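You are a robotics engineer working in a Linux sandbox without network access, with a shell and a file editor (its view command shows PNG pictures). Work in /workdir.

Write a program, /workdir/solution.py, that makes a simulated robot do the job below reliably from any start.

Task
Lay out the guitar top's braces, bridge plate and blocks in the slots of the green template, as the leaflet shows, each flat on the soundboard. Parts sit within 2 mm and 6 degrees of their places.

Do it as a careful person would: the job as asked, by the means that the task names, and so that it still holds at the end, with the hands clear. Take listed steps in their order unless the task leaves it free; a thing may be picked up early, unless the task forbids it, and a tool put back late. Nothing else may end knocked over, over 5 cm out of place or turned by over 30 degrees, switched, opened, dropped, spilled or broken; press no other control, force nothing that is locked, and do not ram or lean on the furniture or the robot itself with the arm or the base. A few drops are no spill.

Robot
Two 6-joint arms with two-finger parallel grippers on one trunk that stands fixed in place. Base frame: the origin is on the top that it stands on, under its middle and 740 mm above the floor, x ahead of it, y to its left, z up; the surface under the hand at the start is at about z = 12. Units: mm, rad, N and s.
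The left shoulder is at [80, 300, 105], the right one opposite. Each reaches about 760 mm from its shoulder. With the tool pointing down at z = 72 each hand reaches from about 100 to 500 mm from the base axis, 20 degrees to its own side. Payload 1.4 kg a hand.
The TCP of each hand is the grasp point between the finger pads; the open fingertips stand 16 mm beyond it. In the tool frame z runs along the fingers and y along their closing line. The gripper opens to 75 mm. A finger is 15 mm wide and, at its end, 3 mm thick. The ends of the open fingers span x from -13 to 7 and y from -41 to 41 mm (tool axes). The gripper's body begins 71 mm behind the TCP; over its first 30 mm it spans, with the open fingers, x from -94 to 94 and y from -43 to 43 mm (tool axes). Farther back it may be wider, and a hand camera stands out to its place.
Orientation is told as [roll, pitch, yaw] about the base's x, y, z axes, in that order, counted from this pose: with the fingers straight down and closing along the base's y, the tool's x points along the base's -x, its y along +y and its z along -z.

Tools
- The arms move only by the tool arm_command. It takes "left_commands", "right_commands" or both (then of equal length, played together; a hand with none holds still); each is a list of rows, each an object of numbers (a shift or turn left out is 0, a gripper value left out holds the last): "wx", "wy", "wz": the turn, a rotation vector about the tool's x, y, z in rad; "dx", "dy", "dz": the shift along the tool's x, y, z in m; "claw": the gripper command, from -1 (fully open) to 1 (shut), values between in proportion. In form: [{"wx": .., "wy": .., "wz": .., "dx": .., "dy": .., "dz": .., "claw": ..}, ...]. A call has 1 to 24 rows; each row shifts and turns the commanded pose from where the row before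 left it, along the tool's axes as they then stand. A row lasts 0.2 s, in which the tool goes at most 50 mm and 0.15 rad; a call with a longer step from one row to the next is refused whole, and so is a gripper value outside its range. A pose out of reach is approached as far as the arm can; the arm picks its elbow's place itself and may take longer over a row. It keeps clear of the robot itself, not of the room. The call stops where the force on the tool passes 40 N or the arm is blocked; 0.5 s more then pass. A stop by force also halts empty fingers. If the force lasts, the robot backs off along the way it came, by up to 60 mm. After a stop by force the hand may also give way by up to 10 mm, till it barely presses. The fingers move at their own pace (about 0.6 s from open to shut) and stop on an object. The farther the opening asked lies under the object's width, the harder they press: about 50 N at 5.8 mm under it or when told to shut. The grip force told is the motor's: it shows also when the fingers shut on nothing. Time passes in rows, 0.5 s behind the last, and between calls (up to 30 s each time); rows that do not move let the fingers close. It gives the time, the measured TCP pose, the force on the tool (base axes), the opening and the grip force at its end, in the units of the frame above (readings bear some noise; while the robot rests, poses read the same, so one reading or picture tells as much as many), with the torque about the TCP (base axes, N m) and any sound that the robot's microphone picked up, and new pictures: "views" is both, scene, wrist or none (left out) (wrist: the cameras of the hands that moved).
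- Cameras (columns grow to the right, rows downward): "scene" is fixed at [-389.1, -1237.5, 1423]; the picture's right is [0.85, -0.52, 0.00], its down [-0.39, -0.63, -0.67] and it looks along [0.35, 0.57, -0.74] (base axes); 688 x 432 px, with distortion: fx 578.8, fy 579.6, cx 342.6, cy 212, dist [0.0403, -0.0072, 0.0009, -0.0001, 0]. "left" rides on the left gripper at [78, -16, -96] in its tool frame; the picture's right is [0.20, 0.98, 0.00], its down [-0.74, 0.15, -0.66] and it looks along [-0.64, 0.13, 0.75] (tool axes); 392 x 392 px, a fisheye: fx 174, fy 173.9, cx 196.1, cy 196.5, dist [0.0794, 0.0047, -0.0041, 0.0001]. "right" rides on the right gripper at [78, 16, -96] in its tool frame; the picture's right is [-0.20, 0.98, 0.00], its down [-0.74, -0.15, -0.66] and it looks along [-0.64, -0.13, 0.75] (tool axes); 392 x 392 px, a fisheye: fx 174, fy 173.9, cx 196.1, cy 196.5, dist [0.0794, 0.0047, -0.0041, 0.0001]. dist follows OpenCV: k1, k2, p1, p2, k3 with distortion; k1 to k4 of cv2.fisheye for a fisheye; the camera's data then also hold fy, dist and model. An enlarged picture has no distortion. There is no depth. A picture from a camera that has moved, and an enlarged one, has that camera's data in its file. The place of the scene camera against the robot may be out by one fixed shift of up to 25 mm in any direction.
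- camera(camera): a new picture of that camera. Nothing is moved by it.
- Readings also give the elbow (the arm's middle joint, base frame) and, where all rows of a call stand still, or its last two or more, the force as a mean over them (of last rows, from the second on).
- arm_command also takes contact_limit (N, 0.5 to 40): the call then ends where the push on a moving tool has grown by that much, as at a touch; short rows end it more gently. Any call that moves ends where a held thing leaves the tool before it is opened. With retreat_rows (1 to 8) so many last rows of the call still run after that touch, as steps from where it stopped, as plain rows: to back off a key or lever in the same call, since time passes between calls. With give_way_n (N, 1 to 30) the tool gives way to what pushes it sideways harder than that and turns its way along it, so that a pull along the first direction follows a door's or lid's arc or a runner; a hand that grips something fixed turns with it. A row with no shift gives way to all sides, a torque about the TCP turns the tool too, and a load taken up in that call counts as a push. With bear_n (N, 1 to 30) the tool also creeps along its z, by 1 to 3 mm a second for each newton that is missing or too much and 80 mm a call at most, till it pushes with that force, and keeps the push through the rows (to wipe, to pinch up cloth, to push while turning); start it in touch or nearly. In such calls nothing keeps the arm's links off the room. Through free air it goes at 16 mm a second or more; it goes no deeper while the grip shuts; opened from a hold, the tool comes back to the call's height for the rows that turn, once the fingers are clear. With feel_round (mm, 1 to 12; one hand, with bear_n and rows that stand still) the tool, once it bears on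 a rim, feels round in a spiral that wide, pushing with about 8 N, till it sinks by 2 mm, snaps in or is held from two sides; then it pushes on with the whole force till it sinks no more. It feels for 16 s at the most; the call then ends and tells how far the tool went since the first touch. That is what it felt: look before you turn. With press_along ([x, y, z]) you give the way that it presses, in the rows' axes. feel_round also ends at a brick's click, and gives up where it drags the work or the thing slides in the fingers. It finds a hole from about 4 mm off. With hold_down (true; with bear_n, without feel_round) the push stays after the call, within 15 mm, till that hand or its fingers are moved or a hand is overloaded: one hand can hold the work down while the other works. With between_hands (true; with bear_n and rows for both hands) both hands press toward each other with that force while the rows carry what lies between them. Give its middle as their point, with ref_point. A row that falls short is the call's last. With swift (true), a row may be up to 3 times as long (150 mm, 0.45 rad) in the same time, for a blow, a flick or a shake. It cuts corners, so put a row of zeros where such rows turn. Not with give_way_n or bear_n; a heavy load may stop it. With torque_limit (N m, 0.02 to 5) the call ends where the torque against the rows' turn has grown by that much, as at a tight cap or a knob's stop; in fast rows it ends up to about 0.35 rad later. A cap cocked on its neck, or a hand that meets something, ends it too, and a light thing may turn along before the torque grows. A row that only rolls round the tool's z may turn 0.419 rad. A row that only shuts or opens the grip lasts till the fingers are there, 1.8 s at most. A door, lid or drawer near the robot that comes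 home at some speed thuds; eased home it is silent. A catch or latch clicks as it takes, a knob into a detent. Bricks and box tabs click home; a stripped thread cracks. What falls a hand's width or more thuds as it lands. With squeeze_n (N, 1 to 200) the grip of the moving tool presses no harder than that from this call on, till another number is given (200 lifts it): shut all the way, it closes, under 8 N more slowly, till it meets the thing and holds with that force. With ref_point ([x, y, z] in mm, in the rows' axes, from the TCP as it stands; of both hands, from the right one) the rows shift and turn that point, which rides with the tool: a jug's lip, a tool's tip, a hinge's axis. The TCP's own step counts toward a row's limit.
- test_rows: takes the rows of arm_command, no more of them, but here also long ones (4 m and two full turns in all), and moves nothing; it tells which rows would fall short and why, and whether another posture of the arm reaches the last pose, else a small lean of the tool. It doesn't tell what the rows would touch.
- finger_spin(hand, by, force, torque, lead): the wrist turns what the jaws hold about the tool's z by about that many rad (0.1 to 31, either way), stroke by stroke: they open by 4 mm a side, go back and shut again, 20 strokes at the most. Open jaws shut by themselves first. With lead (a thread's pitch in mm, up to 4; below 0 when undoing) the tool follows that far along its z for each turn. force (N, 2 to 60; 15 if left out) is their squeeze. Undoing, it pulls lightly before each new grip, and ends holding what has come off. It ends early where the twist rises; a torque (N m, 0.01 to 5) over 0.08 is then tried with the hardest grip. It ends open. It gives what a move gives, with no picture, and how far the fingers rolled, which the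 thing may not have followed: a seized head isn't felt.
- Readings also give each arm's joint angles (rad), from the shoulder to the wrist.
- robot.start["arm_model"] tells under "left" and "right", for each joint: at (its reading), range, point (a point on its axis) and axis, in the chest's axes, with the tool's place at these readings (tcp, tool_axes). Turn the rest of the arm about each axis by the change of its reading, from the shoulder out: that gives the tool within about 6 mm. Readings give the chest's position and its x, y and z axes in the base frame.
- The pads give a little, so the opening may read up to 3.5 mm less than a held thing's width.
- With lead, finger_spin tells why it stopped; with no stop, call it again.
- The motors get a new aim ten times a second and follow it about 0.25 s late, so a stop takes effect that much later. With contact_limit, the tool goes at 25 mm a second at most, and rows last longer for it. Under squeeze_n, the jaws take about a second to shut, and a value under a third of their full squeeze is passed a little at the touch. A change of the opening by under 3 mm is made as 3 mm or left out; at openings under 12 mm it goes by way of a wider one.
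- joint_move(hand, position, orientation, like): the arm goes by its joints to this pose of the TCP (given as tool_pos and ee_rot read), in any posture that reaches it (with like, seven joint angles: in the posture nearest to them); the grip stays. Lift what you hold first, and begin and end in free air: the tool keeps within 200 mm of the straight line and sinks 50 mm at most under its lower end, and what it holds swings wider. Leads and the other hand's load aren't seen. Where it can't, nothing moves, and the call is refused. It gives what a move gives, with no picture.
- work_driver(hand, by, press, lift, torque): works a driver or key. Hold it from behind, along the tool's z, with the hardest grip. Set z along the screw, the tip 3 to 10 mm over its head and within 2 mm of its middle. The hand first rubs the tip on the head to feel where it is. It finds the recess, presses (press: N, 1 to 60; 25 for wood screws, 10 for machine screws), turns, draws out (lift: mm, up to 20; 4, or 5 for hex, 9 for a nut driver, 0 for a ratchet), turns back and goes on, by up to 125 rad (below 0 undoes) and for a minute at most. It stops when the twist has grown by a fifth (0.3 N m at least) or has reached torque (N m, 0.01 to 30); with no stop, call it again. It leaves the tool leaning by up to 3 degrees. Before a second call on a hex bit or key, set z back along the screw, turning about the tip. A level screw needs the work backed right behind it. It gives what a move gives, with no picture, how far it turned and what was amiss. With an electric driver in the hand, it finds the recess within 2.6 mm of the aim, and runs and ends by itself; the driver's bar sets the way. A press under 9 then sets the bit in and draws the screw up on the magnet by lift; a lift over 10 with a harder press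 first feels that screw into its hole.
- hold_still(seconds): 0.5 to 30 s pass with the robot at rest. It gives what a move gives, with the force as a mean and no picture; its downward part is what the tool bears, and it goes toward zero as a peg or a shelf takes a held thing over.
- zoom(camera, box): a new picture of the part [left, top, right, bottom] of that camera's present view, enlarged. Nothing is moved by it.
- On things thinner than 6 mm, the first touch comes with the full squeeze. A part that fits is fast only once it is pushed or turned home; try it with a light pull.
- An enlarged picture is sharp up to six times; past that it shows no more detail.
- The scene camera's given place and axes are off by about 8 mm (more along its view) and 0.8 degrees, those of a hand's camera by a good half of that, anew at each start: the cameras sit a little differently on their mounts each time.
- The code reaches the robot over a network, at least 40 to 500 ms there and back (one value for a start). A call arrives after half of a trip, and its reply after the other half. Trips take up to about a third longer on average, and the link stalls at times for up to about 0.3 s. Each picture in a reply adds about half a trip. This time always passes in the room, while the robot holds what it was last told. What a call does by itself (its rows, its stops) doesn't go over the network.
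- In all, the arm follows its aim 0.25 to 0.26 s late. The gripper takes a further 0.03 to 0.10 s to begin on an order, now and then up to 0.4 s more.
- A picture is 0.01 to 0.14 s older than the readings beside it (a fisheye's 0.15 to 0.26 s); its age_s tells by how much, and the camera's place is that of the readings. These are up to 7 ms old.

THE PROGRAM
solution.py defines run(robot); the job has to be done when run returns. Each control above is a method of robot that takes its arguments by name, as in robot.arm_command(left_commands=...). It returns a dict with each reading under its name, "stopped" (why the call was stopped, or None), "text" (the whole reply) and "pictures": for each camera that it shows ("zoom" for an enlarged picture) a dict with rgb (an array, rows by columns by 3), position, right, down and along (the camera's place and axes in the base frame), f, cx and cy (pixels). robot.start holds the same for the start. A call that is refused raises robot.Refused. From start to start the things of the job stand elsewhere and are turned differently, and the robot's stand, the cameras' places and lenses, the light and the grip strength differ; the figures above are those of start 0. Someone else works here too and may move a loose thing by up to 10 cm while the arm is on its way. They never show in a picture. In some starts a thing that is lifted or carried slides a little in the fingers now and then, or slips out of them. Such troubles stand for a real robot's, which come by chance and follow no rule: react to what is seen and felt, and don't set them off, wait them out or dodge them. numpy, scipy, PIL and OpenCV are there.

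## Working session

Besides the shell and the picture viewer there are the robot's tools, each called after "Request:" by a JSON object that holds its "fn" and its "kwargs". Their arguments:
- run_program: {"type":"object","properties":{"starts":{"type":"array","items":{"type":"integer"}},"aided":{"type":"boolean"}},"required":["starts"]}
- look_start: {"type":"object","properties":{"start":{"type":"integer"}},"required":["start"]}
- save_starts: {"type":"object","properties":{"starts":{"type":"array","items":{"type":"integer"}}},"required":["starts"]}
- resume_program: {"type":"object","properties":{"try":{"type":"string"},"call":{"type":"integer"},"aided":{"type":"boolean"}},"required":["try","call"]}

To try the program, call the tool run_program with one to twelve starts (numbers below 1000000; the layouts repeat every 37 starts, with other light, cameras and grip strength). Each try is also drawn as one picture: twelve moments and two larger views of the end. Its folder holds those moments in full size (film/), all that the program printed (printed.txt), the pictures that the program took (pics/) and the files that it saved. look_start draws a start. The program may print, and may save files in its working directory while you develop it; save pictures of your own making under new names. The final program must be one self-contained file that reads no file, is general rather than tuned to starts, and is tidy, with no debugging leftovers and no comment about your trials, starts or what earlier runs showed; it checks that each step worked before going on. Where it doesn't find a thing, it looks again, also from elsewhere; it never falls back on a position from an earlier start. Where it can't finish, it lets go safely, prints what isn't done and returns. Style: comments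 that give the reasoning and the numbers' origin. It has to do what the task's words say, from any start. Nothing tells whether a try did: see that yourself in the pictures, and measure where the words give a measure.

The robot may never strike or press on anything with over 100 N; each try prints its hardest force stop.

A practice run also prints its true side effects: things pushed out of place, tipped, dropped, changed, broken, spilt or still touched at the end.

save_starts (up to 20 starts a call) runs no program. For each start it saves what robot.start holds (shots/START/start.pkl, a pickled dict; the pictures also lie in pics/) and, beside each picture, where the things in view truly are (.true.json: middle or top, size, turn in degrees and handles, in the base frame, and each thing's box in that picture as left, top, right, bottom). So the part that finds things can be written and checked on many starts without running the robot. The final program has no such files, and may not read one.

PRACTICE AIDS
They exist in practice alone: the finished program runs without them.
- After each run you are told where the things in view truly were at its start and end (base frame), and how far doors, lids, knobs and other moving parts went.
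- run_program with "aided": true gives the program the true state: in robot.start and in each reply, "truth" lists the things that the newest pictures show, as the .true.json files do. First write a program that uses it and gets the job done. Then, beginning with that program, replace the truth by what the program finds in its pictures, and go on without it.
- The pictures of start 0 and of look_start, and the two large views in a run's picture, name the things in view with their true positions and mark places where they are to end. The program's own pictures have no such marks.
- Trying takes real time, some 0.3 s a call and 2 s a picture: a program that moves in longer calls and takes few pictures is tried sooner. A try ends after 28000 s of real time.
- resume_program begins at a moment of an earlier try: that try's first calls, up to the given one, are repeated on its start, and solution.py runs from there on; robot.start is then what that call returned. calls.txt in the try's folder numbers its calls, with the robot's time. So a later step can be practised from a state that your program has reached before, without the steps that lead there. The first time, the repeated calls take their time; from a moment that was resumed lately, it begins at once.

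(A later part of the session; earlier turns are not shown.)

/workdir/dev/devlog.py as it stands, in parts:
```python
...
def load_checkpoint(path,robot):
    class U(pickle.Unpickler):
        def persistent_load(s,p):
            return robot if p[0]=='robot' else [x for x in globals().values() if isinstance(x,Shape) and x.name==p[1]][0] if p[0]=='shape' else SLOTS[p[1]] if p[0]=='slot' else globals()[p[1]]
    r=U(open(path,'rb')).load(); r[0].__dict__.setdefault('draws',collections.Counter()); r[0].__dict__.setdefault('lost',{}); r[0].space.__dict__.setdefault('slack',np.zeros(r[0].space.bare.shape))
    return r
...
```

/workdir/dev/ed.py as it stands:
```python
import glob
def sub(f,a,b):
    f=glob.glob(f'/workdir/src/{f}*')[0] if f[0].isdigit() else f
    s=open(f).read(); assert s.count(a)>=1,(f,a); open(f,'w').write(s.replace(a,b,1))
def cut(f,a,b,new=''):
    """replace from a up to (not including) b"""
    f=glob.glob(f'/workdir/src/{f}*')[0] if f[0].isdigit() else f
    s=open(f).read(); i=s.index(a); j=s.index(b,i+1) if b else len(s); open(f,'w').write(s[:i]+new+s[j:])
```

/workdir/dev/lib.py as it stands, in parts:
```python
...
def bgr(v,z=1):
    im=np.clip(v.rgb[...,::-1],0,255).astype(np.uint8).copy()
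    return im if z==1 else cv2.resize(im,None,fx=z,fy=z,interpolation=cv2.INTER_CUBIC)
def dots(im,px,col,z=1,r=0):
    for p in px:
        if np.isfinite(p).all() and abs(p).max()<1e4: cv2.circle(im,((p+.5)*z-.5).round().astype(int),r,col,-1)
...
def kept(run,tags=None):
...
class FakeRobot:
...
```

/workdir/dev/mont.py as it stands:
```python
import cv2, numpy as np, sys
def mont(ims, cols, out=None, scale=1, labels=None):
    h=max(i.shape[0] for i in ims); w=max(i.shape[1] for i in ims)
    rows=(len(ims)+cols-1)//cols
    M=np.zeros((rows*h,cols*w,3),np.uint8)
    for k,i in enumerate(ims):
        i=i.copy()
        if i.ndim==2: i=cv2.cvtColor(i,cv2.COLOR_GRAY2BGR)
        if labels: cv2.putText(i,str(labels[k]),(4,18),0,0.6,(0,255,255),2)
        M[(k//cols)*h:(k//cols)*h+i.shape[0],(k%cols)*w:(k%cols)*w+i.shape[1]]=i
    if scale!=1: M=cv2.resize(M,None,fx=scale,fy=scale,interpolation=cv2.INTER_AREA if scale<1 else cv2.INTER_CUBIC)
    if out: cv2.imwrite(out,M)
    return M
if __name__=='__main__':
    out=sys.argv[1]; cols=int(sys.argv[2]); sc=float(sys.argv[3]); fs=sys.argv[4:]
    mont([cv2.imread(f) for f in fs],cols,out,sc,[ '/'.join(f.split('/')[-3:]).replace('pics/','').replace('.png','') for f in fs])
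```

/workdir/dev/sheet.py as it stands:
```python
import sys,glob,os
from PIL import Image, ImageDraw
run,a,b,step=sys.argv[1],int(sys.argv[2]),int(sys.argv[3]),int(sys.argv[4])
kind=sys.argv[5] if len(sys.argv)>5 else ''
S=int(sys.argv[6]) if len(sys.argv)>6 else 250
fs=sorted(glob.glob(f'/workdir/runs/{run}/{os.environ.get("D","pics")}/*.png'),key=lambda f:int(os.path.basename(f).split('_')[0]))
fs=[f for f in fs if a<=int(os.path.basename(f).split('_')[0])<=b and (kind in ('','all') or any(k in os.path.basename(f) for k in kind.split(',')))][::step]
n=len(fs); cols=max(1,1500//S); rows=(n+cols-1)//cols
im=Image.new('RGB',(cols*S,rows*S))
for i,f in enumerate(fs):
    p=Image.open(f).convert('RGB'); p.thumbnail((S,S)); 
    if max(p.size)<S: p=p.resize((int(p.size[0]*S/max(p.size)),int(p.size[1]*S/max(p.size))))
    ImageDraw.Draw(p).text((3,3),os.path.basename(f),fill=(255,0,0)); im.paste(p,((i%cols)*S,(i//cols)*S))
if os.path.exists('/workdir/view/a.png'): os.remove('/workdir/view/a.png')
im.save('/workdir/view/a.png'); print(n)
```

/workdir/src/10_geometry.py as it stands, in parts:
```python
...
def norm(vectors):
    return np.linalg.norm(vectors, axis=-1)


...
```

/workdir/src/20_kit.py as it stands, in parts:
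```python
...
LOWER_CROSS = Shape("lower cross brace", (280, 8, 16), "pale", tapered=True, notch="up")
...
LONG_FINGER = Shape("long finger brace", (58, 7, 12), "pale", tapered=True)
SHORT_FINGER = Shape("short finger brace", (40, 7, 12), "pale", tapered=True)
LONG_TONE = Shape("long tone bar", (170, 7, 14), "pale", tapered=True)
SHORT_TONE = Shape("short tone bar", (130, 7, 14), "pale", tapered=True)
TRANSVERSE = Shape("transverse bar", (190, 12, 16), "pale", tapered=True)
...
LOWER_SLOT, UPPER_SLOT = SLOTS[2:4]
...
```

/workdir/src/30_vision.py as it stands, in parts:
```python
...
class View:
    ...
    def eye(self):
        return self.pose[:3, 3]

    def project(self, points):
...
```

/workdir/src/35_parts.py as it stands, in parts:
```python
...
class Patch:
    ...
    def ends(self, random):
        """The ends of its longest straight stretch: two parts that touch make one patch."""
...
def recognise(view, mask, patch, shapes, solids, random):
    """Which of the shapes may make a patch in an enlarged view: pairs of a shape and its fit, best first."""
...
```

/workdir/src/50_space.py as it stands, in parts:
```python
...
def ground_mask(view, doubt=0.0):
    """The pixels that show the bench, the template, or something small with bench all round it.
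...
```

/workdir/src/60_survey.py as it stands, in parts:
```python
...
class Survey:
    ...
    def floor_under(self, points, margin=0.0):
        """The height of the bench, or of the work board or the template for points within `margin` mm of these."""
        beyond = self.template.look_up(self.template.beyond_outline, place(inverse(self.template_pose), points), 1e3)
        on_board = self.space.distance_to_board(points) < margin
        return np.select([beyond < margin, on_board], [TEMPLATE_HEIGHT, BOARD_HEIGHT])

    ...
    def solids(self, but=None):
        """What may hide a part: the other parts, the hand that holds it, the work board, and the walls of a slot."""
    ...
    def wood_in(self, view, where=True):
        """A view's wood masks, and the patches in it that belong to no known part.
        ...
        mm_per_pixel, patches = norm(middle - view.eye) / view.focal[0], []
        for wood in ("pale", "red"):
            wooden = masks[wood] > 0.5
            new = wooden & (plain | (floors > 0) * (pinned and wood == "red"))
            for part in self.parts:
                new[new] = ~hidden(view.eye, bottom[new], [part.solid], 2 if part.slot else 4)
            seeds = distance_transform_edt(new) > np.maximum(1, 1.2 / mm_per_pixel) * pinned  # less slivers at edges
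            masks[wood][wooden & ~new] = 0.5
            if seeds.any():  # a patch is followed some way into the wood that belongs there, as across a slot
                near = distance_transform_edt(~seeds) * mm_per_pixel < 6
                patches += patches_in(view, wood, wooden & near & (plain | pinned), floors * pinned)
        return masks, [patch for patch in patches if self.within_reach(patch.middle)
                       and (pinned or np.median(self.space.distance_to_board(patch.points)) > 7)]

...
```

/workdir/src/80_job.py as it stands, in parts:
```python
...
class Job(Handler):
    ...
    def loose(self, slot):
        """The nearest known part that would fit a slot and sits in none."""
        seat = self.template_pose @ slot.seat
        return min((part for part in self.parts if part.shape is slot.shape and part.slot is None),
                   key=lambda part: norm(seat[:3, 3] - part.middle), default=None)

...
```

```bash
cd /workdir; awk -F'[][]' '$2>=497' runs/055_start106/log.txt | grep -v -E 'glide|route|sight' | cut -c1-170 | head -50; ls runs/055_start106/my | wc -l; sed -i 's#/pics/\*.png#/{os.environ.get("D","pics")}/*.png#' dev/sheet.py; D=my python dev/sheet.py 055_start106 476 560 2 all 250
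```

```text
[497] shut 0.0 [1.8 1.5 2.9 -0.6 0.2 0.4]
[497] SETBACK the fingers missed the lower cross brace
[501] box [72.04 15.58 277.49 217.99] [-1.24 -1.81 0.71 0.14]
[504] box [103.21 29.29 273.96 197.68] [-0.78 -1.41 0.63 0.01]
[506] track lower cross brace 0.2 27 [-0.3 -0.1 -1.1 -1.3 0.6 0.2] z 13.82
[510] box [95.79 33.45 257.22 187.34] [-0.85 -1.38 0.48 -0.05]
[512] track lower cross brace 0.24 56 [-0.2 0.1 0.6 -0.7 1.3 0.3] z 15.48
[513] box [101.98 16.23 274.4 180.31] [-0.85 -1.63 0.68 -0.1 ]
[515] track lower cross brace 0.24 75 [-0.4 0.2 0.6 -0.5 1.3 0.3] z 15.56
[518] box [101.23 20.22 272.38 184.06] [-0.84 -1.56 0.65 -0.08]
[520] track lower cross brace 0.32 113 [0.1 -0.1 -0.3 -11.4 1.4 -0.1] z 14.62
[521] box [97.91 13.61 266.51 167.47] [-0.91 -1.69 0.61 -0.18]
[523] track lower cross brace 0.3 133 [-0.3 -0.1 -0.1 -11.2 1.2 -0. ] z 14.85
[523] explore [380. 90. 0.]
[527] box [149.99 50.42 235.54 124.69] [-0.33 -1.05 0.28 -0.44]
[528] recognise pale [391. 97. 26.] 77 [('maple spacer', 2.34, 0.54, [24.7, 31.2, 1.7]), ('maple spacer', 2.35, 0.54, [28.6, 31.0, 4.2])]
[530] box [158.6 55.21 229.47 115.75] [-0.26 -0.99 0.23 -0.5 ]
[531] recognise pale [439. 57. 26.] 40 []
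[533] box [143.14 58.47 210.78 114.5 ] [-0.37 -0.98 0.1 -0.5 ]
[536] box [160.56 58.78 228.14 116.86] [-0.25 -0.96 0.22 -0.49]
[537] recognise pale [474. 24. 26.] 45 [('maple spacer', 2.81, 0.52, [21.5, 8.7, 3.1]), ('maple spacer', 2.88, 0.48, [24.5, 0.4, 0.1]), ('maple spacer', 2.89, 0.48, [27.0
[539] box [136.37 49.34 233. 133.75] [-0.44 -1.08 0.26 -0.38]
[540] recognise pale [395. 97. 26.] 77 [('maple spacer', 2.87, 0.48, [21.4, -0.2, 0.4]), ('maple spacer', 2.76, 0.46, [35.4, 106.9, 0.7]), ('maple spacer', 2.81, 0.5, [44
[542] box [157.33 63.64 224.56 122. ] [-0.27 -0.91 0.19 -0.45]
[543] recognise pale [440. 59. 26.] 42 [('maple spacer', 3.01, 0.42, [29.4, 159.7, -20.3])]
[545] box [150.39 60.09 217.94 117.17] [-0.32 -0.95 0.15 -0.48]
[546] recognise pale [351. 144. 26.] 25 []
[566] box [130.74 3.15 246.04 86.88] [-0.59 -1.75 0.44 -0.72]
[567] recognise pale [393. 98. 26.] 76 [('maple spacer', 2.63, 0.5, [23.4, 89.8, -0.1]), ('maple spacer', 2.76, 0.48, [45.7, 89.2, -6.2]), ('maple spacer', 2.82, 0.48, [3
[570] box [154.33 56.05 222.22 113. ] [-0.29 -0.99 0.18 -0.51]
[571] recognise pale [474. 28. 26.] 49 [('maple spacer', 1.91, 0.67, [34.7, 4.1, 1.5]), ('maple spacer', 2.04, 0.64, [39.0, 63.9, 8.2]), ('maple spacer', 2.74, 0.53, [26.
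[573] box [177.85 52.1 259.78 120.25] [-0.13 -1.06 0.47 -0.46]
[574] recognise pale [350. 145. 26.] 25 []
[576] box [109.88 64.77 213.92 160.13] [-0.63 -0.96 0.12 -0.21]
[579] box [106.02 25.88 264.69 175.19] [-0.77 -1.45 0.56 -0.13]
[580] recognise pale [393. 95. 26.] 79 [('maple spacer', 2.34, 0.54, [25.9, 147.2, -3.0]), ('maple spacer', 2.74, 0.46, [31.2, 57.0, -0.0]), ('maple spacer', 2.67, 0.52, 
[591] box [117.65 27.86 211.65 97.41] [-0.64 -1.39 0.12 -0.62]
[601] box [148.63 90.43 214.09 151.15] [-0.31 -0.69 0.11 -0.27]
[602] recognise pale [351. 145. 26.] 27 []
[613] box [158.51 58.64 226.13 116.46] [-0.26 -0.96 0.21 -0.49]
[617] box [126.91 36.64 233. 125.62] [-0.54 -1.25 0.28 -0.43]
[618] recognise pale [423. 692. 7.] 105 []
[620] box [149.17 22.49 256.96 109.18] [-0.38 -1.42 0.5 -0.55]
[623] box [129.11 51.05 272.89 192.97] [-0.49 -1.09 0.58 -0.02]
[624] recognise pale [330. 893. 7.] 162 []
[627] settle [-1.38 -3.34 2.61 0.39 -0.05 -0.16]
[629] box [116.63 42.64 215.01 123.55] [-0.62 -1.19 0.14 -0.44]
[633] box [118.15 36.51 245.06 149.81] [-0.62 -1.27 0.37 -0.28]
[634] recognise pale [357. 823. 7.] 59 [('maple spacer', 2.89, 0.5, [0.2, -0.2, 0.0]), ('maple spacer', 3.0, 0.44, [2.2, -7.1, -6.7]), ('maple spacer', 2.92, 0.48, [6.2, 
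[639] explore [730. -300. 0.]
244
17
```

View /workdir/view/a.png

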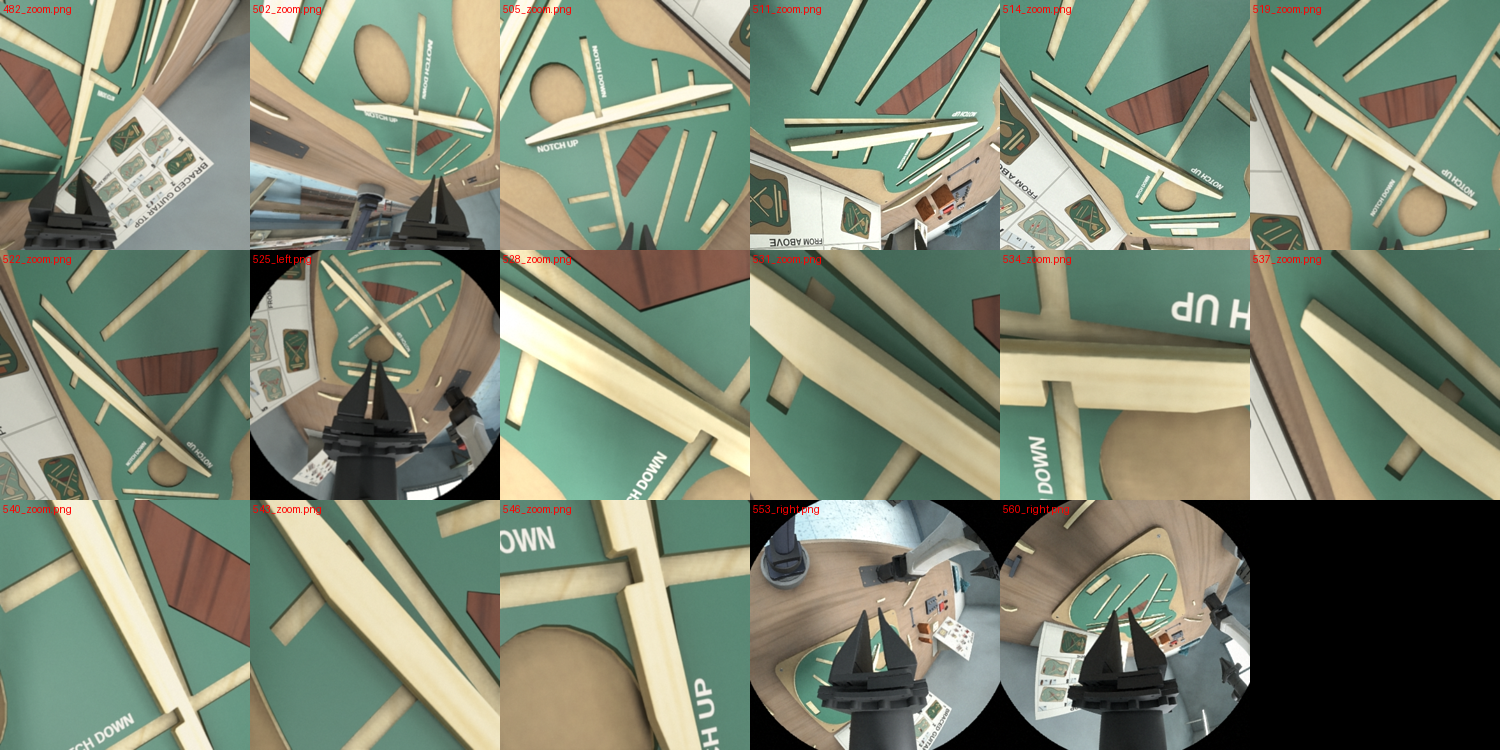

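```bash
cd /workdir; cat src/35_parts.py src/55_grasps.py
```

```text
# ----------------------------------------------------------------------------------------------
# Seeing the wooden parts
# ----------------------------------------------------------------------------------------------

def tint(rgb):
    """A hue that neither shade nor the bench's grain changes: pale wood lies some 0.07 over the bench's."""
    return np.log(rgb + 5) @ np.array([-0.65, 1, -0.35], np.float32)


def warmth(rgb):
    """On the bench and on pale wood 0.2 to 0.45, as the camera's colour cast has it; on grey things 0.27 less."""
    return np.log(rgb + 5) @ np.array([1, 0, -1], np.float32)


def redness(rgb):
    """On red wood 0.15 or more over the bench's: dark pieces differ by their hue, bright ones by their warmth."""
    return warmth(rgb) / 5 - tint(rgb)


def bleached(rgb, share=0.85):
    """The brightest pixels: in strong light pale wood loses its colour there."""
    return rgb[..., 1] > share * np.percentile(rgb[..., 1], 99.8)


def bench_hued(rgb):
    return abs(tint(rgb) + 0.035) < 0.055


def wood_masks(view):
    """How much each pixel looks like pale wood, red wood and bare bench (0 to 1)."""
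    rgb = cv2.GaussianBlur(view.rgb, (0, 0), 0.8 if view.lens else 1.3)
    hue, warm, clear = tint(rgb), warmth(rgb), view.clear_pixels(2)
    bench = clear & (warm > view.bench_warmth - 0.14) & bench_hued(rgb)
    usual_hue, usual_warmth = -0.04, view.bench_warmth
    if bench.mean() > 0.1:
        usual_hue, usual_warmth = np.median(hue[bench]), np.median(warm[bench])
    hue, grey = hue - usual_hue, (warm < usual_warmth - 0.17) & ~bleached(rgb)
    pale = np.clip((hue - 0.02) / 0.03, 0, 1) * ~grey * (greenness(rgb) < 0.05)
    red = np.clip(((warm - usual_warmth) / 5 - hue - 0.06) / 0.05, 0, 1)
    return {"pale": (pale * clear).astype(np.float32), "red": (red * clear).astype(np.float32),
            "bench": ((1 - pale) * (1 - red) * (clear & ~grey & (hue < 0.05))).astype(np.float32)}


class Silhouette:
    """The outline of a part, less what the given solids hide."""

    def __init__(self, shape, solids=()):
        self.shape, self.solids = shape, solids

    def edges(self, view, pose):
        points, ways, outward = self.shape.contour(place(inverse(pose), view.eye))
        use = view.shows(place(pose, points), self.solids)
        return points[use], ways[use], outward[use]

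    def judge(self, profiles, inner, outer):
        change = slope_of(profiles)
        slope = np.hypot(change.mean(-1), 3 * (change[..., 1] - change[..., 0]))
        if self.shape.wood == "red":
            return slope, (redness(inner) > 0.14) & (redness(inner) - redness(outer) > 0.06)
        step = tint(inner) - tint(outer)
        # A shaded flank runs into its own shadow on the bench, and only the hue tells where.
        slope = np.hypot(slope, 15 * (145 - np.maximum(inner, outer)[..., 1]).clip(0) * slope_of(tint(profiles)))
        wooden = (abs(tint(inner) - 0.05) < 0.085) & ((warmth(inner) > 0.03) | bleached(inner)) & (slope > 0.6)
        apart = (step > 0.025) | (step < -0.08) | (warmth(inner) - warmth(outer) > 0.12)
        return slope, wooden * np.where(apart, 1, 0.15 * (outer[..., 1] < 0.8 * inner[..., 1]))

    def match(self, view, mask, poses, reach, every=1):
        """For each pose, the share of the outline that has wood `reach` mm inside and none outside."""
        use, outward = self.shape.rim(place_each(inverse(poses), view.eye[None])[:, 0])
        use, outward, points = use[:, ::every], outward[:, ::every], self.shape.edge_points[::every]
        inner, outer = (sample(mask, view.project(place_each(poses, points + way * outward)))
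                        for way in (-reach, reach))
        return (use * inner * (1 - outer)).sum(1) / use.sum(1)

    def search(self, view, mask, poses, spread, random):
        """Improve the best of the poses by ever smaller random steps."""
        for scale, reach in ((1, 3), (0.5, 2.5), (0.25, 1.5), (0.12, 1), (0, 0.7)):
            pixels_per_mm = view.focal[0] / norm(poses[0, :3, 3] - view.eye)
            soft = cv2.GaussianBlur(mask, (0, 0), 0.6 * reach * pixels_per_mm)
            best = poses[np.argsort(-self.match(view, soft, poses, reach, 2))[:5]]
            poses = np.array([*best, *(pose @ from_twist(twist) for pose in best
                                       for twist in random.normal(size=(30, 6)) * spread * scale)])
        return poses[0]

    def refit(self, views, pose, spread, wider, random):
        """Fit it near a pose; if that fits badly, search for it within the wider spread."""
        fit = min((fit_edges(self, views, pose, reaches, spread) for reaches in ((1, 0.6), (4, 2.5, 1.5, 1, 0.6))),
                  key=lambda fit: fit.error)  # the wide reach alone may catch the edge of a slot behind the part
        for _ in range(3):
            if fit.share < 0.85:
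                starts = np.array([pose @ from_twist(twist) for twist in random.normal(size=(400, 6)) * wider])
                mask = wood_masks(views[-1])[self.shape.wood]
                start = self.search(views[-1], mask, starts, np.divide(wider, 2), random)
                other = fit_edges(self, views, start, (3, 1.5, 1, 0.6), wider, pose)
                fit = other if other.error < 0.7 * fit.error else fit
        return fit


class Patch:
    """A patch of wood colour in a view, laid out on the level of what lies on the floor there."""

    def __init__(self, view, wood, pixels, floor):
        self.wood, self.eye, self.floor = wood, view.eye, floor
        self.points = view.on_level(pixels[::len(pixels) // 400 + 1], floor + (7 if wood == "pale" else 20))
        self.middle = self.points.mean(0)
        self.distance = norm(self.middle - self.eye)
        self.area = len(pixels) * (self.distance / view.focal[0]) ** 2

    def gap(self, other):
        """How far most of this patch lies from another of the same wood."""
        return np.median(norm(self.points[::4, None] - other.points[::4]).min(1)) if self.wood == other.wood else np.inf

    def ends(self, random):
        """The ends of its longest straight stretch: two parts that touch make one patch."""
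        a, b = self.points[random.integers(len(self.points), size=(2, 80))]
        near = norm(np.cross(self.points[:, None] - a, unit(b - a))) < (11 if self.wood == "pale" else 40)
        points = self.points[near[:, (near.sum(0) * (norm(b - a) > 5)).argmax()]]
        way = np.linalg.svd(points - points.mean(0), full_matrices=False)[2][0]
        along = (points - points.mean(0)) @ way
        return points.mean(0) + np.outer([along.min(), along.max()], way)


def patches_in(view, wood, where, floors):
    """The patches in a mask that are of a size to be a part. `floors` has the floor's height for each pixel."""
    count, labels, stats, _ = cv2.connectedComponentsWithStats(where.astype(np.uint8))
    patches = [Patch(view, wood, np.argwhere(labels == label)[:, ::-1], floors[labels == label].mean())
               for label in range(1, count) if stats[label, cv2.CC_STAT_AREA] >= 8]
    return [patch for patch in patches if (120 if wood == "pale" else 500) < patch.area < 25000]


def usual_rests(shape):
    """How a part mostly lies: a rotation, a height over the floor, and the doubts of height, roll and pitch."""
    if shape.thin:
        # The narrow flat brace may have slid off its stand and lean against it.
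        doubts = [(2, 0.005, 0.02), (2, 0.4, 0.02)] if shape is FLAT_BRACE else [(2, 0.005, 0.005)]
        return [(np.eye(4), lift, doubt) for lift in (0, STAND_HEIGHT) for doubt in doubts]
    return [(stance.pose @ shift(*shape.middle), 0, (2, 0.005, 0.005)) for stance in shape.stances
            if stance.up.sum() > 0 and stance is shape.stances_at(stance.pose)[0]]


def odd_rests(shape):
    """The same for a part that has fallen across or against other things."""
    if shape.tall:
        return [(rotation, 5, (4, 0.25, 0.25)) for rotation, _, _ in usual_rests(shape) * 3]
    rolls = np.radians([0, 0, 30, 60, 90, 90, 120, 150, 180])
    return [(turn(0, roll), 5, (4, 0.25, 10 / shape.length)) for roll in rolls]


def oddness(pose):
    """A charge on a fit's error for a part that is not level, since most are."""
    return min(4 * (1 - abs(pose[2, 2])), 0.45) + 0.2 * (pose[2, 2] < -0.5)


def recognise(view, mask, patch, shapes, solids, random):
    """Which of the shapes may make a patch in an enlarged view: pairs of a shape and its fit, best first."""
    a, b = patch.ends(random)
    shapes = [shape for shape in shapes if shape.wood == patch.wood
              and (shape.wood == "red" or abs(norm(b - a) - shape.length) < 12 + 0.1 * shape.length + patch.floor)]
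    count, heading, found = 300, np.arctan2(b[1] - a[1], b[0] - a[0]), []
    whole = [(a + b) / 2]
    # Two blocks that overlap in the view make one patch, so its halves are tried too.
    sides = np.sign((patch.points - patch.points.mean(0)) @ (b - a))
    halves = [patch.points[sides == side].mean(0) for side in (-1, 1) if patch.wood == "red"]
    for rests, centres in ((usual_rests, whole), (usual_rests, halves), (odd_rests, whole)):
        for shape, centre in itertools.product(shapes, centres):
            outline = Silhouette(shape, solids)
            for rotation, lift, (sway, roll, pitch) in rests(shape):
                rotation = frame(rotation[:3, :3], (0, 0, 0))
                yaws = heading + np.pi * np.arange(count) + random.normal(0, 4 / shape.length, count)
                if shape.tall:
                    yaws = random.uniform(0, np.pi, count)
                heights = random.normal(patch.floor + lift + abs(rotation[2, :3]) @ shape.size / 2, sway, (count, 1))
                middles = view.eye + (centre - view.eye) * (view.eye[2] - heights) / (view.eye[2] - a[2])
                poses = (flat_pose(*random.normal(middles, (3, 3, 0)).T, yaws) @ turn(1, random.normal(0, pitch, count))
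                         @ turn(0, random.normal(0, roll, count)) @ rotation @ shift(*-shape.middle))
                spread = np.array([(2.5, 2.5, sway), (roll / 2, pitch / 2, 4 / shape.length)])
                spread = (spread @ abs(rotation[:3, :3])).ravel()
                start = outline.search(view, mask, poses, spread, random)
                fit = fit_edges(outline, [view], start, (4, 2, 1.2, 0.8, 0.5), 2 * spread + 0.005)
                if fit.count > 20:
                    found.append((shape, fit))
        found.sort(key=lambda entry: entry[1].error + oddness(entry[1].pose))
        if found and found[0][1].share > 0.8:
            break
    log('recognise', patch.wood, patch.middle.round(), round(norm(b - a)), [(s.name, round(float(f.error), 2), round(float(f.share), 2), pp(f.pose)[2:5].tolist()) for s, f in found[:3]])  #DEV
    keep('recognise', view, patch.points, patch.wood, [(s, f.pose) for s, f in found[:1]], mask.astype(np.float16), patch.floor, solids)  #DEV
    return [(shape, fit) for shape, fit in found if fit.share > 0.55]


def notch_signs(view, pose):
    """How much a cross brace's look changes where a notch may be: (top, foot) by (at -x, at +x)."""
    side = np.sign(place(inverse(pose), view.eye)[1]) * LOWER_CROSS.width / 2
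    steps = np.arange(-14, 14.1, 0.5)
    signs = np.zeros((2, 2))
    top = [(y, LOWER_CROSS.height) for y in (-2, 0, 2)] if pose[2, 2] > 0.7 else [(side, z) for z in (10, 11.5, 13)]
    for row, lines in enumerate((top, [(side, z) for z in (3, 4.5, 6)])):
        for column, x in enumerate((NOTCH_X, -NOTCH_X)):
            points = place(pose, [[(x + step, y, z) for step in steps] for y, z in lines])
            rgb = sample(view.rgb, view.project(points)).mean(0)
            looks = gaussian_filter1d(np.c_[np.log(rgb[:, 1] + 5), 3 * tint(rgb)], 2, axis=0)
            change = norm(looks - np.median(looks[abs(steps) > 8], 0))
            signs[row, column] = np.percentile(change[abs(steps) < 6], 75) - change[abs(steps) > 8].mean()
    return signs


# ----------------------------------------------------------------------------------------------
# Grasps
# ----------------------------------------------------------------------------------------------

GRASP = np.dtype([("tool", float, (4, 4)),  # the tool's pose in the part's frame before the fingers shut
                  ("grip", float, (4, 4)),  # the part's pose in the tool's frame after that
                  ("stance", object), ("opening", float),
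                  ("tips", float),  # the fingertips' height over the part's underside
                  ("square", bool),  # whether both pads meet the part flat
                  ("cost", float)])  # for leaning, and for gripping off the middle
ON_FINGERTIPS = TOOL_DOWN @ shift(-np.mean(FINGERTIP_X), 0, -FINGERTIP_Z)  # the tool standing on the origin


def best_first(grasps):
    return grasps[np.argsort(grasps["cost"], kind="stable")].view(np.recarray)


@functools.cache
def grasps_of(stance, fine):
    """Ways to take a part that lies in a stance, best first.

    The fine ones are square and leave free what goes into the slot. The others go deeper and reach
    farther: the hand may roll over the part or stand askew to it, and the squeeze turns it straight.
    """
    shape, length, width = stance.shape, stance.length, stance.width
    corners = place(stance.pose, shape.corners)
    flank = corners[abs(corners[:, 1]) > width / 2 - 0.1]  # the corners of the faces that the pads meet
    top = flank[:, 2].max()
    low, tall = top < 9, top > LOW_THINGS
    shared = min(np.ptp(flank[flank[:, 1] * side > 0, 0]) for side in (-1, 1))  # the length of the shorter face
    span = max(0, 0.6 * (length / 2 - 30) if fine else min(shared / 2 - 8, length / 4 + 20))
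    pitches = np.arange(-8, 9, 4) if fine and shape.thin else np.arange(-20, 36, 5) if fine else np.arange(-30, 56, 5)
    rolls = [0] if fine else [-6, 0, 6] if width > top else np.arange(-40, 41, 8)
    skews = [0] if fine or width > 16 else np.arange(-20, 21, 10)
    flip, offset, pitch, roll, skew = (values.ravel() for values in np.meshgrid(
        (0, np.pi), np.unique(np.linspace(-span, span, 13 if fine else 7)), *map(np.radians, (pitches, rolls, skews))))
    tips = top - 25 if tall else min(top / 2, 6.5) if fine else 0.0
    overlap = top - tips - 3
    gap = (width * np.cos(roll) + overlap * abs(np.sin(roll))) / np.cos(skew) + 2 * overlap * abs(np.tan(skew))
    opening = np.minimum(gap + np.where((roll == 0) | tall, 13, 6), Arm.FULL_OPENING)
    # The middle between the fingertips lies over the lowest corner of a tip by this much:
    height = tips + 6 * abs(np.sin(pitch)) * np.cos(roll) + (not tall) * (opening / 2 + 3) * abs(np.sin(roll))
    over = top - height
    lead = 4 * np.tanh(3 * pitch) * (length < 9)  # a very short flank is met with the tip's lower corner
    hand = TOOL_DOWN @ shift(-lead) @ turn(1, -pitch) @ shift(-np.mean(FINGERTIP_X), 0, -FINGERTIP_Z)
    depth = over * np.cos(roll) - (width - over * abs(np.tan(roll))) / 2 * abs(np.sin(roll))
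    held = inverse(stance.pose) @ shift(flank[:, 0].mean()) @ turn(2, flip) @ shift(offset)
    grasps = np.recarray(len(flip), GRASP)
    grasps.tool = held @ turn(2, skew) @ shift(0, over / 2 * np.tan(roll), height) @ turn(0, roll) @ hand
    grasps.grip = inverse(held @ shift(z=top - depth) @ hand)
    grasps.stance, grasps.opening, grasps.tips = stance, opening, tips
    grasps.square = (roll == 0) & (skew == 0)
    # The camera should see the end that points its way; its view ends 0.36 rad off the tool's z.
    end = place_each(grasps.grip @ turn(2, flip), np.array([[-length / 2, 0, 0]]))[:, 0] - (78, 0, -96)
    unseen = np.maximum(np.arctan2(end[:, 0], end[:, 2]) - 0.33, 0)
    grasps.cost = (3 * pitch ** 2 + (offset / min(length / 2, 50)) ** 2 + 30 * fine * unseen + (width > 35)
                   + ~grasps.square + 150 / np.clip(top - 6, 0.5, 16) * roll ** 2 + length / 15 * skew ** 2)
    along = offset * np.cos(flip)
    drop = top - TOE_HEIGHT if stance is shape.stances[0] else 0.0  # of the flank's top toward the ends
    sunk = np.interp(length / 2 - abs(along), (0, shape.taper + 1e-6), (drop, 0))
    usable = (gap < WIDEST_GRIP) & (depth + 4 * abs(np.sin(pitch)) - sunk > (1.5 if low else 3.5))
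    if stance.across[2]:  # on its side, only the middle of a tapered part has parallel flanks
        usable &= abs(along) < length / 2 - shape.taper + 8
    if shape.notch:
        usable &= abs(along - NOTCH_X) > 17
    return best_first(grasps[usable])
```

```bash
cd /workdir; cat dev/lib.py; ls runs/055_start106/cp; head -30 dev/t60.py | cut -c1-200
```

```text
import glob,pickle,sys,json,time
sys.path.insert(0,'/workdir/dev')
for f in sorted(glob.glob('/workdir/src/*.py')):
    exec(compile(open(f).read(),f,'exec'))
from mont import mont
np.set_printoptions(suppress=True,linewidth=170,precision=2)
def start(s): return pickle.load(open(f'/workdir/shots/{s}/start.pkl','rb'))
def bgr(v,z=1):
    im=np.clip(v.rgb[...,::-1],0,255).astype(np.uint8).copy()
    return im if z==1 else cv2.resize(im,None,fx=z,fy=z,interpolation=cv2.INTER_CUBIC)
def dots(im,px,col,z=1,r=0):
    for p in px:
        if np.isfinite(p).all() and abs(p).max()<1e4: cv2.circle(im,((p+.5)*z-.5).round().astype(int),r,col,-1)
def show_fit(target,v,pose,reach=1,z=2,im=None):
    im=bgr(v,z) if im is None else im
    P,n,px,sc=find_edges(target,v,pose,reach); u=v.project(place(pose,P)); ok=abs(dot(u-px,n))<3.5*np.hypot(.15,.1*sc)
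    dots(im,u[ok],(255,0,0),z,1); dots(im,u[~ok],(0,0,255),z,1); dots(im,px[~ok],(0,255,255),z,0); return im
exec(open('/workdir/dev/devlog.py').read())
def log(*a): print(*[round(float(x),2) if isinstance(x,(float,np.floating)) else x for x in a])
def keep(*a): pass
def kept(run,tags=None):
    d=glob.glob(f'/workdir/runs/{run}')[0]; out=[]
    def fat(x):
        if isinstance(x,list): return [fat(y) for y in x]
        if isinstance(x,dict) and 'view' in x:
            v=View.__new__(View); v.__dict__.update(x['view']); v.rgb=cv2.imread(f"{d}/my/{v.number}.png")[...,::-1].astype(np.float32); return v
        if isinstance(x,dict) and 'shape' in x: return [s for s in SHAPES+[SPACER] if s.name==x['shape']][0]
        if isinstance(x,dict) and 'fit' in x: f=Fit(None); f.__dict__.update(x['fit']); return f
        return x
    with open(d+'/kept.pkl','rb') as f:
        while True:
            try: tag,n,a=pickle.load(f)
            except EOFError: break
            if tags is None or (tags(tag,n) if callable(tags) else tag in tags): out.append((tag,n,*fat(a)))
    return out
def show_map(m):
    im=cv2.applyColorMap(np.clip(np.nan_to_num(m,posinf=400)/400*255,0,255).astype(np.uint8),cv2.COLORMAP_JET)[::-1,::-1]
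    return cv2.resize(im,None,fx=3.39,fy=3.11,interpolation=cv2.INTER_NEAREST)
class FakeRobot:
    class Refused(Exception): pass
    def __init__(s,st): s.start=st
def rstart(run): return pickle.load(open(glob.glob(f'/workdir/runs/{run}')[0]+'/start.pkl','rb'))
def truth_of(s):
    T={}
    for f in glob.glob(f'/workdir/shots/{s}/pics/*.true.json'):
        for t in json.load(open(f))['things']:
            if 'centre' in t: T[t['name'],tuple(t['centre'])]=t
    return list(T.values())
370.pkl
441.pkl
477.pkl
index.txt
from sim import *
j=old_job('049_start73',2)
p=j.loose(SLOTS[1]); arm=j.arms[1]
print(pp(p.pose),arm.zero.round(3),arm.linkage.low.round(2),arm.linkage.high.round(2))
for st in p.stances:
    g=grasps_of(st,False); tools=p.pose@g.tool
    q=arm.solve(tools); r=arm.room(q)
    r2=arm.room(arm.solve(raised(tools,CARRY_HEIGHT))); r3=arm.room(arm.solve(lifted(p.shape,p.pose)@g.tool))
    print(len(g),(r>0.05).sum(),((r>0.05)&(r2>0.05)).sum(),((r>0.05)&(r2>0.05)&(r3>0.05)).sum())
    for i in np.argsort(-r)[:400]:
        if g.square[i] and r[i]>-0.1:
            c=j.space.clearance(arm,q[i:i+1],g.opening[i:i+1],p,floor=-5)
            print(pp(g.tool[i]),'cost',g.cost[i].round(1),'room',r[i].round(2),r2[i].round(2),r3[i].round(2),'clear',c.round(1),q[i].round(2))
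for o in j.parts:
    if norm(o.middle-p.middle)<200: print(o.shape.name,pp(o.pose))
```

```bash
cd /workdir; sed -n '/^class View/,/^def sample/p' src/30_vision.py | head -120; head -30 dev/sim.py | cut -c1-220
```

```text
class View:
    """A picture with its lens, and with the state of the arm if a hand's camera took it."""

    def __init__(self, picture, arm=None):
        self.rgb = picture["rgb"].astype(np.float32)
        self.size = np.array(self.rgb.shape[1::-1])
        self.focal = np.array([picture["f"], picture.get("fy", picture["f"])])
        self.centre = np.array([picture["cx"], picture["cy"]])
        self.lens, self.dist = picture.get("model"), picture.get("dist")
        self.pose = frame(np.transpose([picture[axis] for axis in ("right", "down", "along")]), picture["position"])
        self.gripper = []
        self.correction = None  # the motion that has put the template in its known place, if one has
        self.number = picture.get("number")  #DEV
        if arm is not None:
            self.side, self.q, self.opening = arm.side, arm.q, arm.opening
            self.anchor(arm)

    def anchor(self, arm):
        """Set the camera's pose and colour cast by the arm's present calibration."""
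        self.bench_warmth = arm.bench_warmth
        self.tool = arm.frames(self.q)[-1]
        self.pose = self.tool @ arm.mount
        self.gripper = gripper_solids(self.tool, self.opening)

    def correct(self, motion):
        if motion is not None:
            self.pose, self.gripper = motion @ self.pose, [moved_planes(solid, motion) for solid in self.gripper]
            self.correction = motion

    @property
    def eye(self):
        return self.pose[:3, 3]

    def project(self, points):
        local = (points - self.eye) @ self.pose[:3, :3]
        if self.lens == "fisheye":
            radius = norm(local[..., :2]) + 1e-9
            angle = np.arctan2(radius, local[..., 2])
            bent = angle * np.polyval([*self.dist[::-1], 1], np.minimum(angle ** 2, 2))
            plane = local[..., :2] * (bent / radius)[..., None]
        else:
            plane = local[..., :2] / np.maximum(local[..., 2:], 1e-3)
            if self.lens is not None:  # the tangential terms come to under half a pixel
                square = np.minimum(dot(plane, plane), 2)[..., None]
                plane = plane * (1 + square * (self.dist[0] + square * self.dist[1]))
        return plane * self.focal + self.centre

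    def rays(self, pixels):
        plane = (pixels - self.centre) / self.focal
        radius = norm(plane)[..., None] + 1e-9
        angles = np.linspace(0, 1.35, 400)
        probes = place(self.pose, np.c_[np.sin(angles), 0 * angles, np.cos(angles)])
        angle = np.interp(radius, (self.project(probes)[:, 0] - self.centre[0]) / self.focal[0], angles)
        return np.concatenate([plane / radius * np.sin(angle), np.cos(angle)], -1) @ self.pose[:3, :3].T

    def on_level(self, pixels, z):
        """Where the pixels' rays meet a level plane."""
        rays = self.rays(pixels)
        return self.eye + rays * ((z - self.eye[2]) / np.minimum(rays[..., 2:], -0.02))

    def framed(self, pixels, border=3):
        inside = ((pixels > border) & (pixels < self.size - 1 - border)).all(-1)
        if self.lens == "fisheye":  # its image circle is 1.2 focal lengths in radius
            inside &= norm(pixels - self.centre) < 1.2 * self.focal[0] - border
        return inside

    def shows(self, points, solids=(), margin=1.5):
        return self.framed(self.project(points)) & ~hidden(self.eye, points, [*self.gripper, *solids], margin)

    def clear_pixels(self, margin):
        """A mask of the pixels that show neither the gripper nor the rim of the lens."""
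        coarse = np.stack(np.meshgrid(*(np.arange(1.5, n, 4) for n in self.size)), -1)
        clear = self.framed(coarse, 0) & ~hidden(self.eye, self.eye + 400 * self.rays(coarse), self.gripper, margin)
        return cv2.resize(clear.astype(np.float32), self.size) > 0.8


class Fit:
    """A fitted pose with its information and mean error, and the count and share of edge points that agree."""

    def __init__(self, pose, agree=np.zeros(0, bool), information=None, error=np.inf):
        self.pose, self.information, self.error = pose, information, error
        self.count = agree.sum()
        self.share = self.count / max(len(agree), 1)


def slope_of(profiles):
    return gaussian_filter1d(profiles, 1.6, axis=1, order=1, mode="nearest")


def find_edges(target, view, pose, reach):
    """Search across each of the target's visible edge points, up to `reach` mm, for its edge.

    Gives the points, the edges' normals and places in the picture (nan if not found), and the
    pixels per mm.
    """
    points, ways, outward = target.edges(view, pose)
    there = place(pose, points)
    pixels = view.project(there)
    normals = unit((view.project(place(pose, points + 0.3 * ways)) - pixels)[:, ::-1] * [1, -1])
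    normals *= np.sign(dot(view.project(place(pose, points + 0.3 * outward)) - pixels, normals))[:, None]
    scale = norm(edge_gradient(view, pose, points, normals))
    if len(points) == 0:
        return points, normals, pixels, scale
    limit = np.clip(reach * scale, 1.5, 40)[:, None]
    steps = np.arange(-np.ceil(limit.max()) - 3, np.ceil(limit.max()) + 3.1, 0.5)
    lines = pixels[:, None] + normals[:, None] * steps[:, None]
    along = normals[:, None, ::-1] * [1, -1]
    profiles = np.mean([sample(view.rgb, lines + aside * along) for aside in (-1.3, 0, 1.3)], 0)
    smooth = gaussian_filter1d(profiles, 1.2, axis=1, mode="nearest")
    slope, plausible = target.judge(profiles, np.roll(smooth, 4, 1), np.roll(smooth, -4, 1))
    peaks = (slope >= np.roll(slope, 1, 1)) & (slope > np.roll(slope, -1, 1)) & (abs(steps) <= limit)
    merit = peaks * plausible * np.sqrt(abs(slope)) / (1 + 2 * (steps / limit) ** 2)
    best, rows = np.clip(merit.argmax(1), 1, len(steps) - 2), np.arange(len(points))
    before, at, after = slope[rows, best - 1], slope[rows, best], slope[rows, best + 1]
    offset = steps[best] + 0.25 * (before - after) / np.minimum(before - 2 * at + after, -1e-6)
    offset[merit.max(1) == 0] = np.nan
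    return points, normals, pixels + normals * offset[:, None], scale


def edge_gradient(view, pose, points, normals):
from lib import *
def old_job(run,k=0):
    d=glob.glob(f'/workdir/runs/{run}')[0]
    cps=sorted(int(os.path.basename(c)[:-4]) for c in glob.glob(d+'/cp/*.pkl'))
    o=load_checkpoint(f'{d}/cp/{cps[k]}.pkl',FakeRobot(None))[0]
    if hasattr(o,'spilt'): return o
    j=Job(FakeRobot(rstart(run)))
    for a,b in zip(j.arms,o.arms):
        for n in 'zero stand mount finger_mount q aim goal opening'.split(): setattr(a,n,getattr(b,n))
    j.calibration=o.calibration; j.calibration.arms=j.arms; j.space.free_from=o.space.free_from; j.space.bare=o.bare; j.seen_from=o.seen_from
    j.space.refresh(j.template_pose)
    for p in o.parts: j.adopt(j.arms[0],Part(p.shape,p.pose))
    return j
def send(s,aims,opening=None,**k):
    s.q=s.aim=s.goal=np.array(s.goal)
    if opening is not None: s.opening=opening
    if s.part is not None: s.part.pose=s.tool@s.grip
Arm.send=send
def lower(s,tool,depth): s.glide(shift(z=-min(7,depth/2))@tool); return True
Arm.lower=lower
Job.track=lambda *a,**k:None; Job.view_part=lambda *a:None; Job.is_free=lambda *a:True; Job.is_home=lambda *a:True
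Job.feel_floor=lambda s,arm,part,g: part.pose@g.tool
Job.sight_seat=lambda s,arm,seat:s.template_pose@seat
_pick=Job.pick
def pick(s,arm,part,g):
    arm.open_to=lambda o: send(arm,None,o or g.stance.width-1); _pick(s,arm,part,g)
Job.pick=pick
import lib
EV=[]
def mylog(*a):
```

```bash
cd /workdir; PYTHONPATH=dev python - <<'E'
from ed import *
sub('60','''            if seeds.any():  # a patch is followed some way into the wood that belongs there, as across a slot
                near = distance_transform_edt(~seeds) * mm_per_pixel < 6
''','''            if seeds.any():  # a patch is followed 6 mm into the wood that belongs there, and across slots
                around = np.pad(distance_transform_edt(~seeds) * mm_per_pixel < 20, 1, "edge")
                near = distance_transform_edt(around)[1:-1, 1:-1] * mm_per_pixel > 14
''')
sub('60','''                around = np.pad(distance_transform_edt(~seeds) * mm_per_pixel < 20, 1, "edge")
                near = distance_transform_edt(around)[1:-1, 1:-1] * mm_per_pixel > 14
''','''                near = distance_transform_edt(distance_transform_edt(~seeds) * mm_per_pixel < 20) * mm_per_pixel > 14
                near |= seeds
''')
E
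cat > dev/t66.py <<'E'
from lib import *
j=load_checkpoint('/workdir/runs/055_start106/cp/477.pkl',FakeRobot(None))[0]
j.parts.remove(j.loose(LOWER_SLOT))
K=kept('055_start106',lambda t,n:(t=='track' and 500<n<524) or (t=='take_in' and 524<n<580))
ims=[]
for k in K[:12]:
    v=k[2]; v.correction=np.eye(4); v.bench_warmth=j.arms[v.side=='right'].bench_warmth
    masks,ps=j.wood_in(v,ground_mask(v) if v.lens else True)
    ps=[p for p in ps if j.floor_under(p.points).mean()>10]
    print(k[0],k[1],[(p.wood,round(norm(np.subtract(*p.ends(j.random))))) for p in ps])
    im=bgr(v)
    for i,p in enumerate(ps): dots(im,v.project(p.points),[(0,0,255),(255,0,0),(255,0,255),(0,0,0)][i%4],1,1)
    ims.append(cv2.resize(im,(375,375)))
    if not v.lens:
        for p in ps:
            if p.wood=='pale': recognise(v,masks['pale'],p,[LOWER_CROSS,LONG_TONE,SHORT_TONE,TRANSVERSE,LONG_FINGER,SHORT_FINGER],j.solids(),j.random)
ims+=[0*ims[0]]*(-len(ims)%4)
os.remove('/workdir/view/a.png'); cv2.imwrite('/workdir/view/a.png',np.vstack([np.hstack(ims[i:i+4]) for i in range(0,len(ims),4)]))
E
cd dev; python t66.py | cut -c1-230
```

```text
track 506 [('pale', 63), ('pale', 87)]
recognise pale [395. 104.  26.] 63 [('long finger brace', 0.52, 0.97, [11.4, 24.0, 12.4]), ('long finger brace', 2.1, 0.64, [32.2, 152.8, 8.2]), ('short finger brace', 2.38, 0.58, [25.5, 24.2, 7.2])]
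recognise pale [408.  73.  26.] 87 [('short tone bar', 1.83, 0.65, [18.9, 90.1, 0.0]), ('short tone bar', 2.32, 0.55, [35.5, 157.3, -1.2]), ('short tone bar', 2.61, 0.49, [15.2, -23.0, -6.3])]
track 512 [('pale', 50), ('pale', 280)]
recognise pale [303. 142.  26.] 50 [('short finger brace', 1.69, 0.76, [17.8, 37.3, -0.0]), ('long finger brace', 2.72, 0.5, [34.0, -177.9, 2.5]), ('long finger brace', 2.8, 0.57, [24.1, -17.5, -7.1])]
recognise pale [420.  68.  26.] 280 [('lower cross brace', 1.09, 0.88, [22.3, 89.8, -0.2]), ('lower cross brace', 2.97, 0.49, [16.7, 0.3, 0.8])]
track 515 [('pale', 266)]
recognise pale [401.  88.  26.] 266 [('lower cross brace', 1.05, 0.94, [10.3, -0.2, -0.0]), ('lower cross brace', 1.0, 0.9, [23.3, 89.8, 0.3])]
track 520 [('pale', 80)]
recognise pale [399. 101.  26.] 80 [('long finger brace', 2.21, 0.57, [39.2, -170.0, 3.2]), ('long finger brace', 2.66, 0.5, [26.1, 11.5, -8.9]), ('long finger brace', 2.91, 0.43, [21.1, 10.7, -7.3])]
track 523 [('pale', 28), ('pale', 133), ('pale', 38), ('pale', 77)]
recognise pale [483.  23.  26.] 28 [('long finger brace', 2.45, 0.55, [20.1, 26.1, 2.1]), ('long finger brace', 2.46, 0.57, [30.3, 150.3, -15.1]), ('short finger brace', 2.73, 0.5, [31.7, 27.4, 2.6])]
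recognise pale [413.  70.  26.] 133 [('long tone bar', 2.12, 0.69, [44.0, 87.4, -0.7]), ('short tone bar', 2.89, 0.49, [24.3, 19.6, 3.2]), ('short tone bar', 3.2, 0.43, [15.2, 0.1, -0.6])]
recognise pale [442.  66.  26.] 38 [('long finger brace', 1.32, 0.77, [14.2, -25.4, -10.8]), ('short finger brace', 2.39, 0.54, [41.4, 157.1, -20.6]), ('long finger brace', 2.78, 0.5, [22.3, -21.2, -7.6])]
recognise pale [396. 104.  26.] 77 [('long finger brace', 2.22, 0.57, [29.5, 155.5, 0.2]), ('long finger brace', 2.21, 0.57, [36.1, 155.1, 3.7]), ('long finger brace', 2.63, 0.5, [30.2, -24.9, 9.6])]
take_in 525 [('pale', 244)]
take_in 527 [('pale', 255)]
take_in 530 [('pale', 251)]
take_in 533 [('pale', 253)]
take_in 536 [('pale', 253)]
take_in 539 [('pale', 209), ('pale', 17)]
take_in 542 [('pale', 268)]
```

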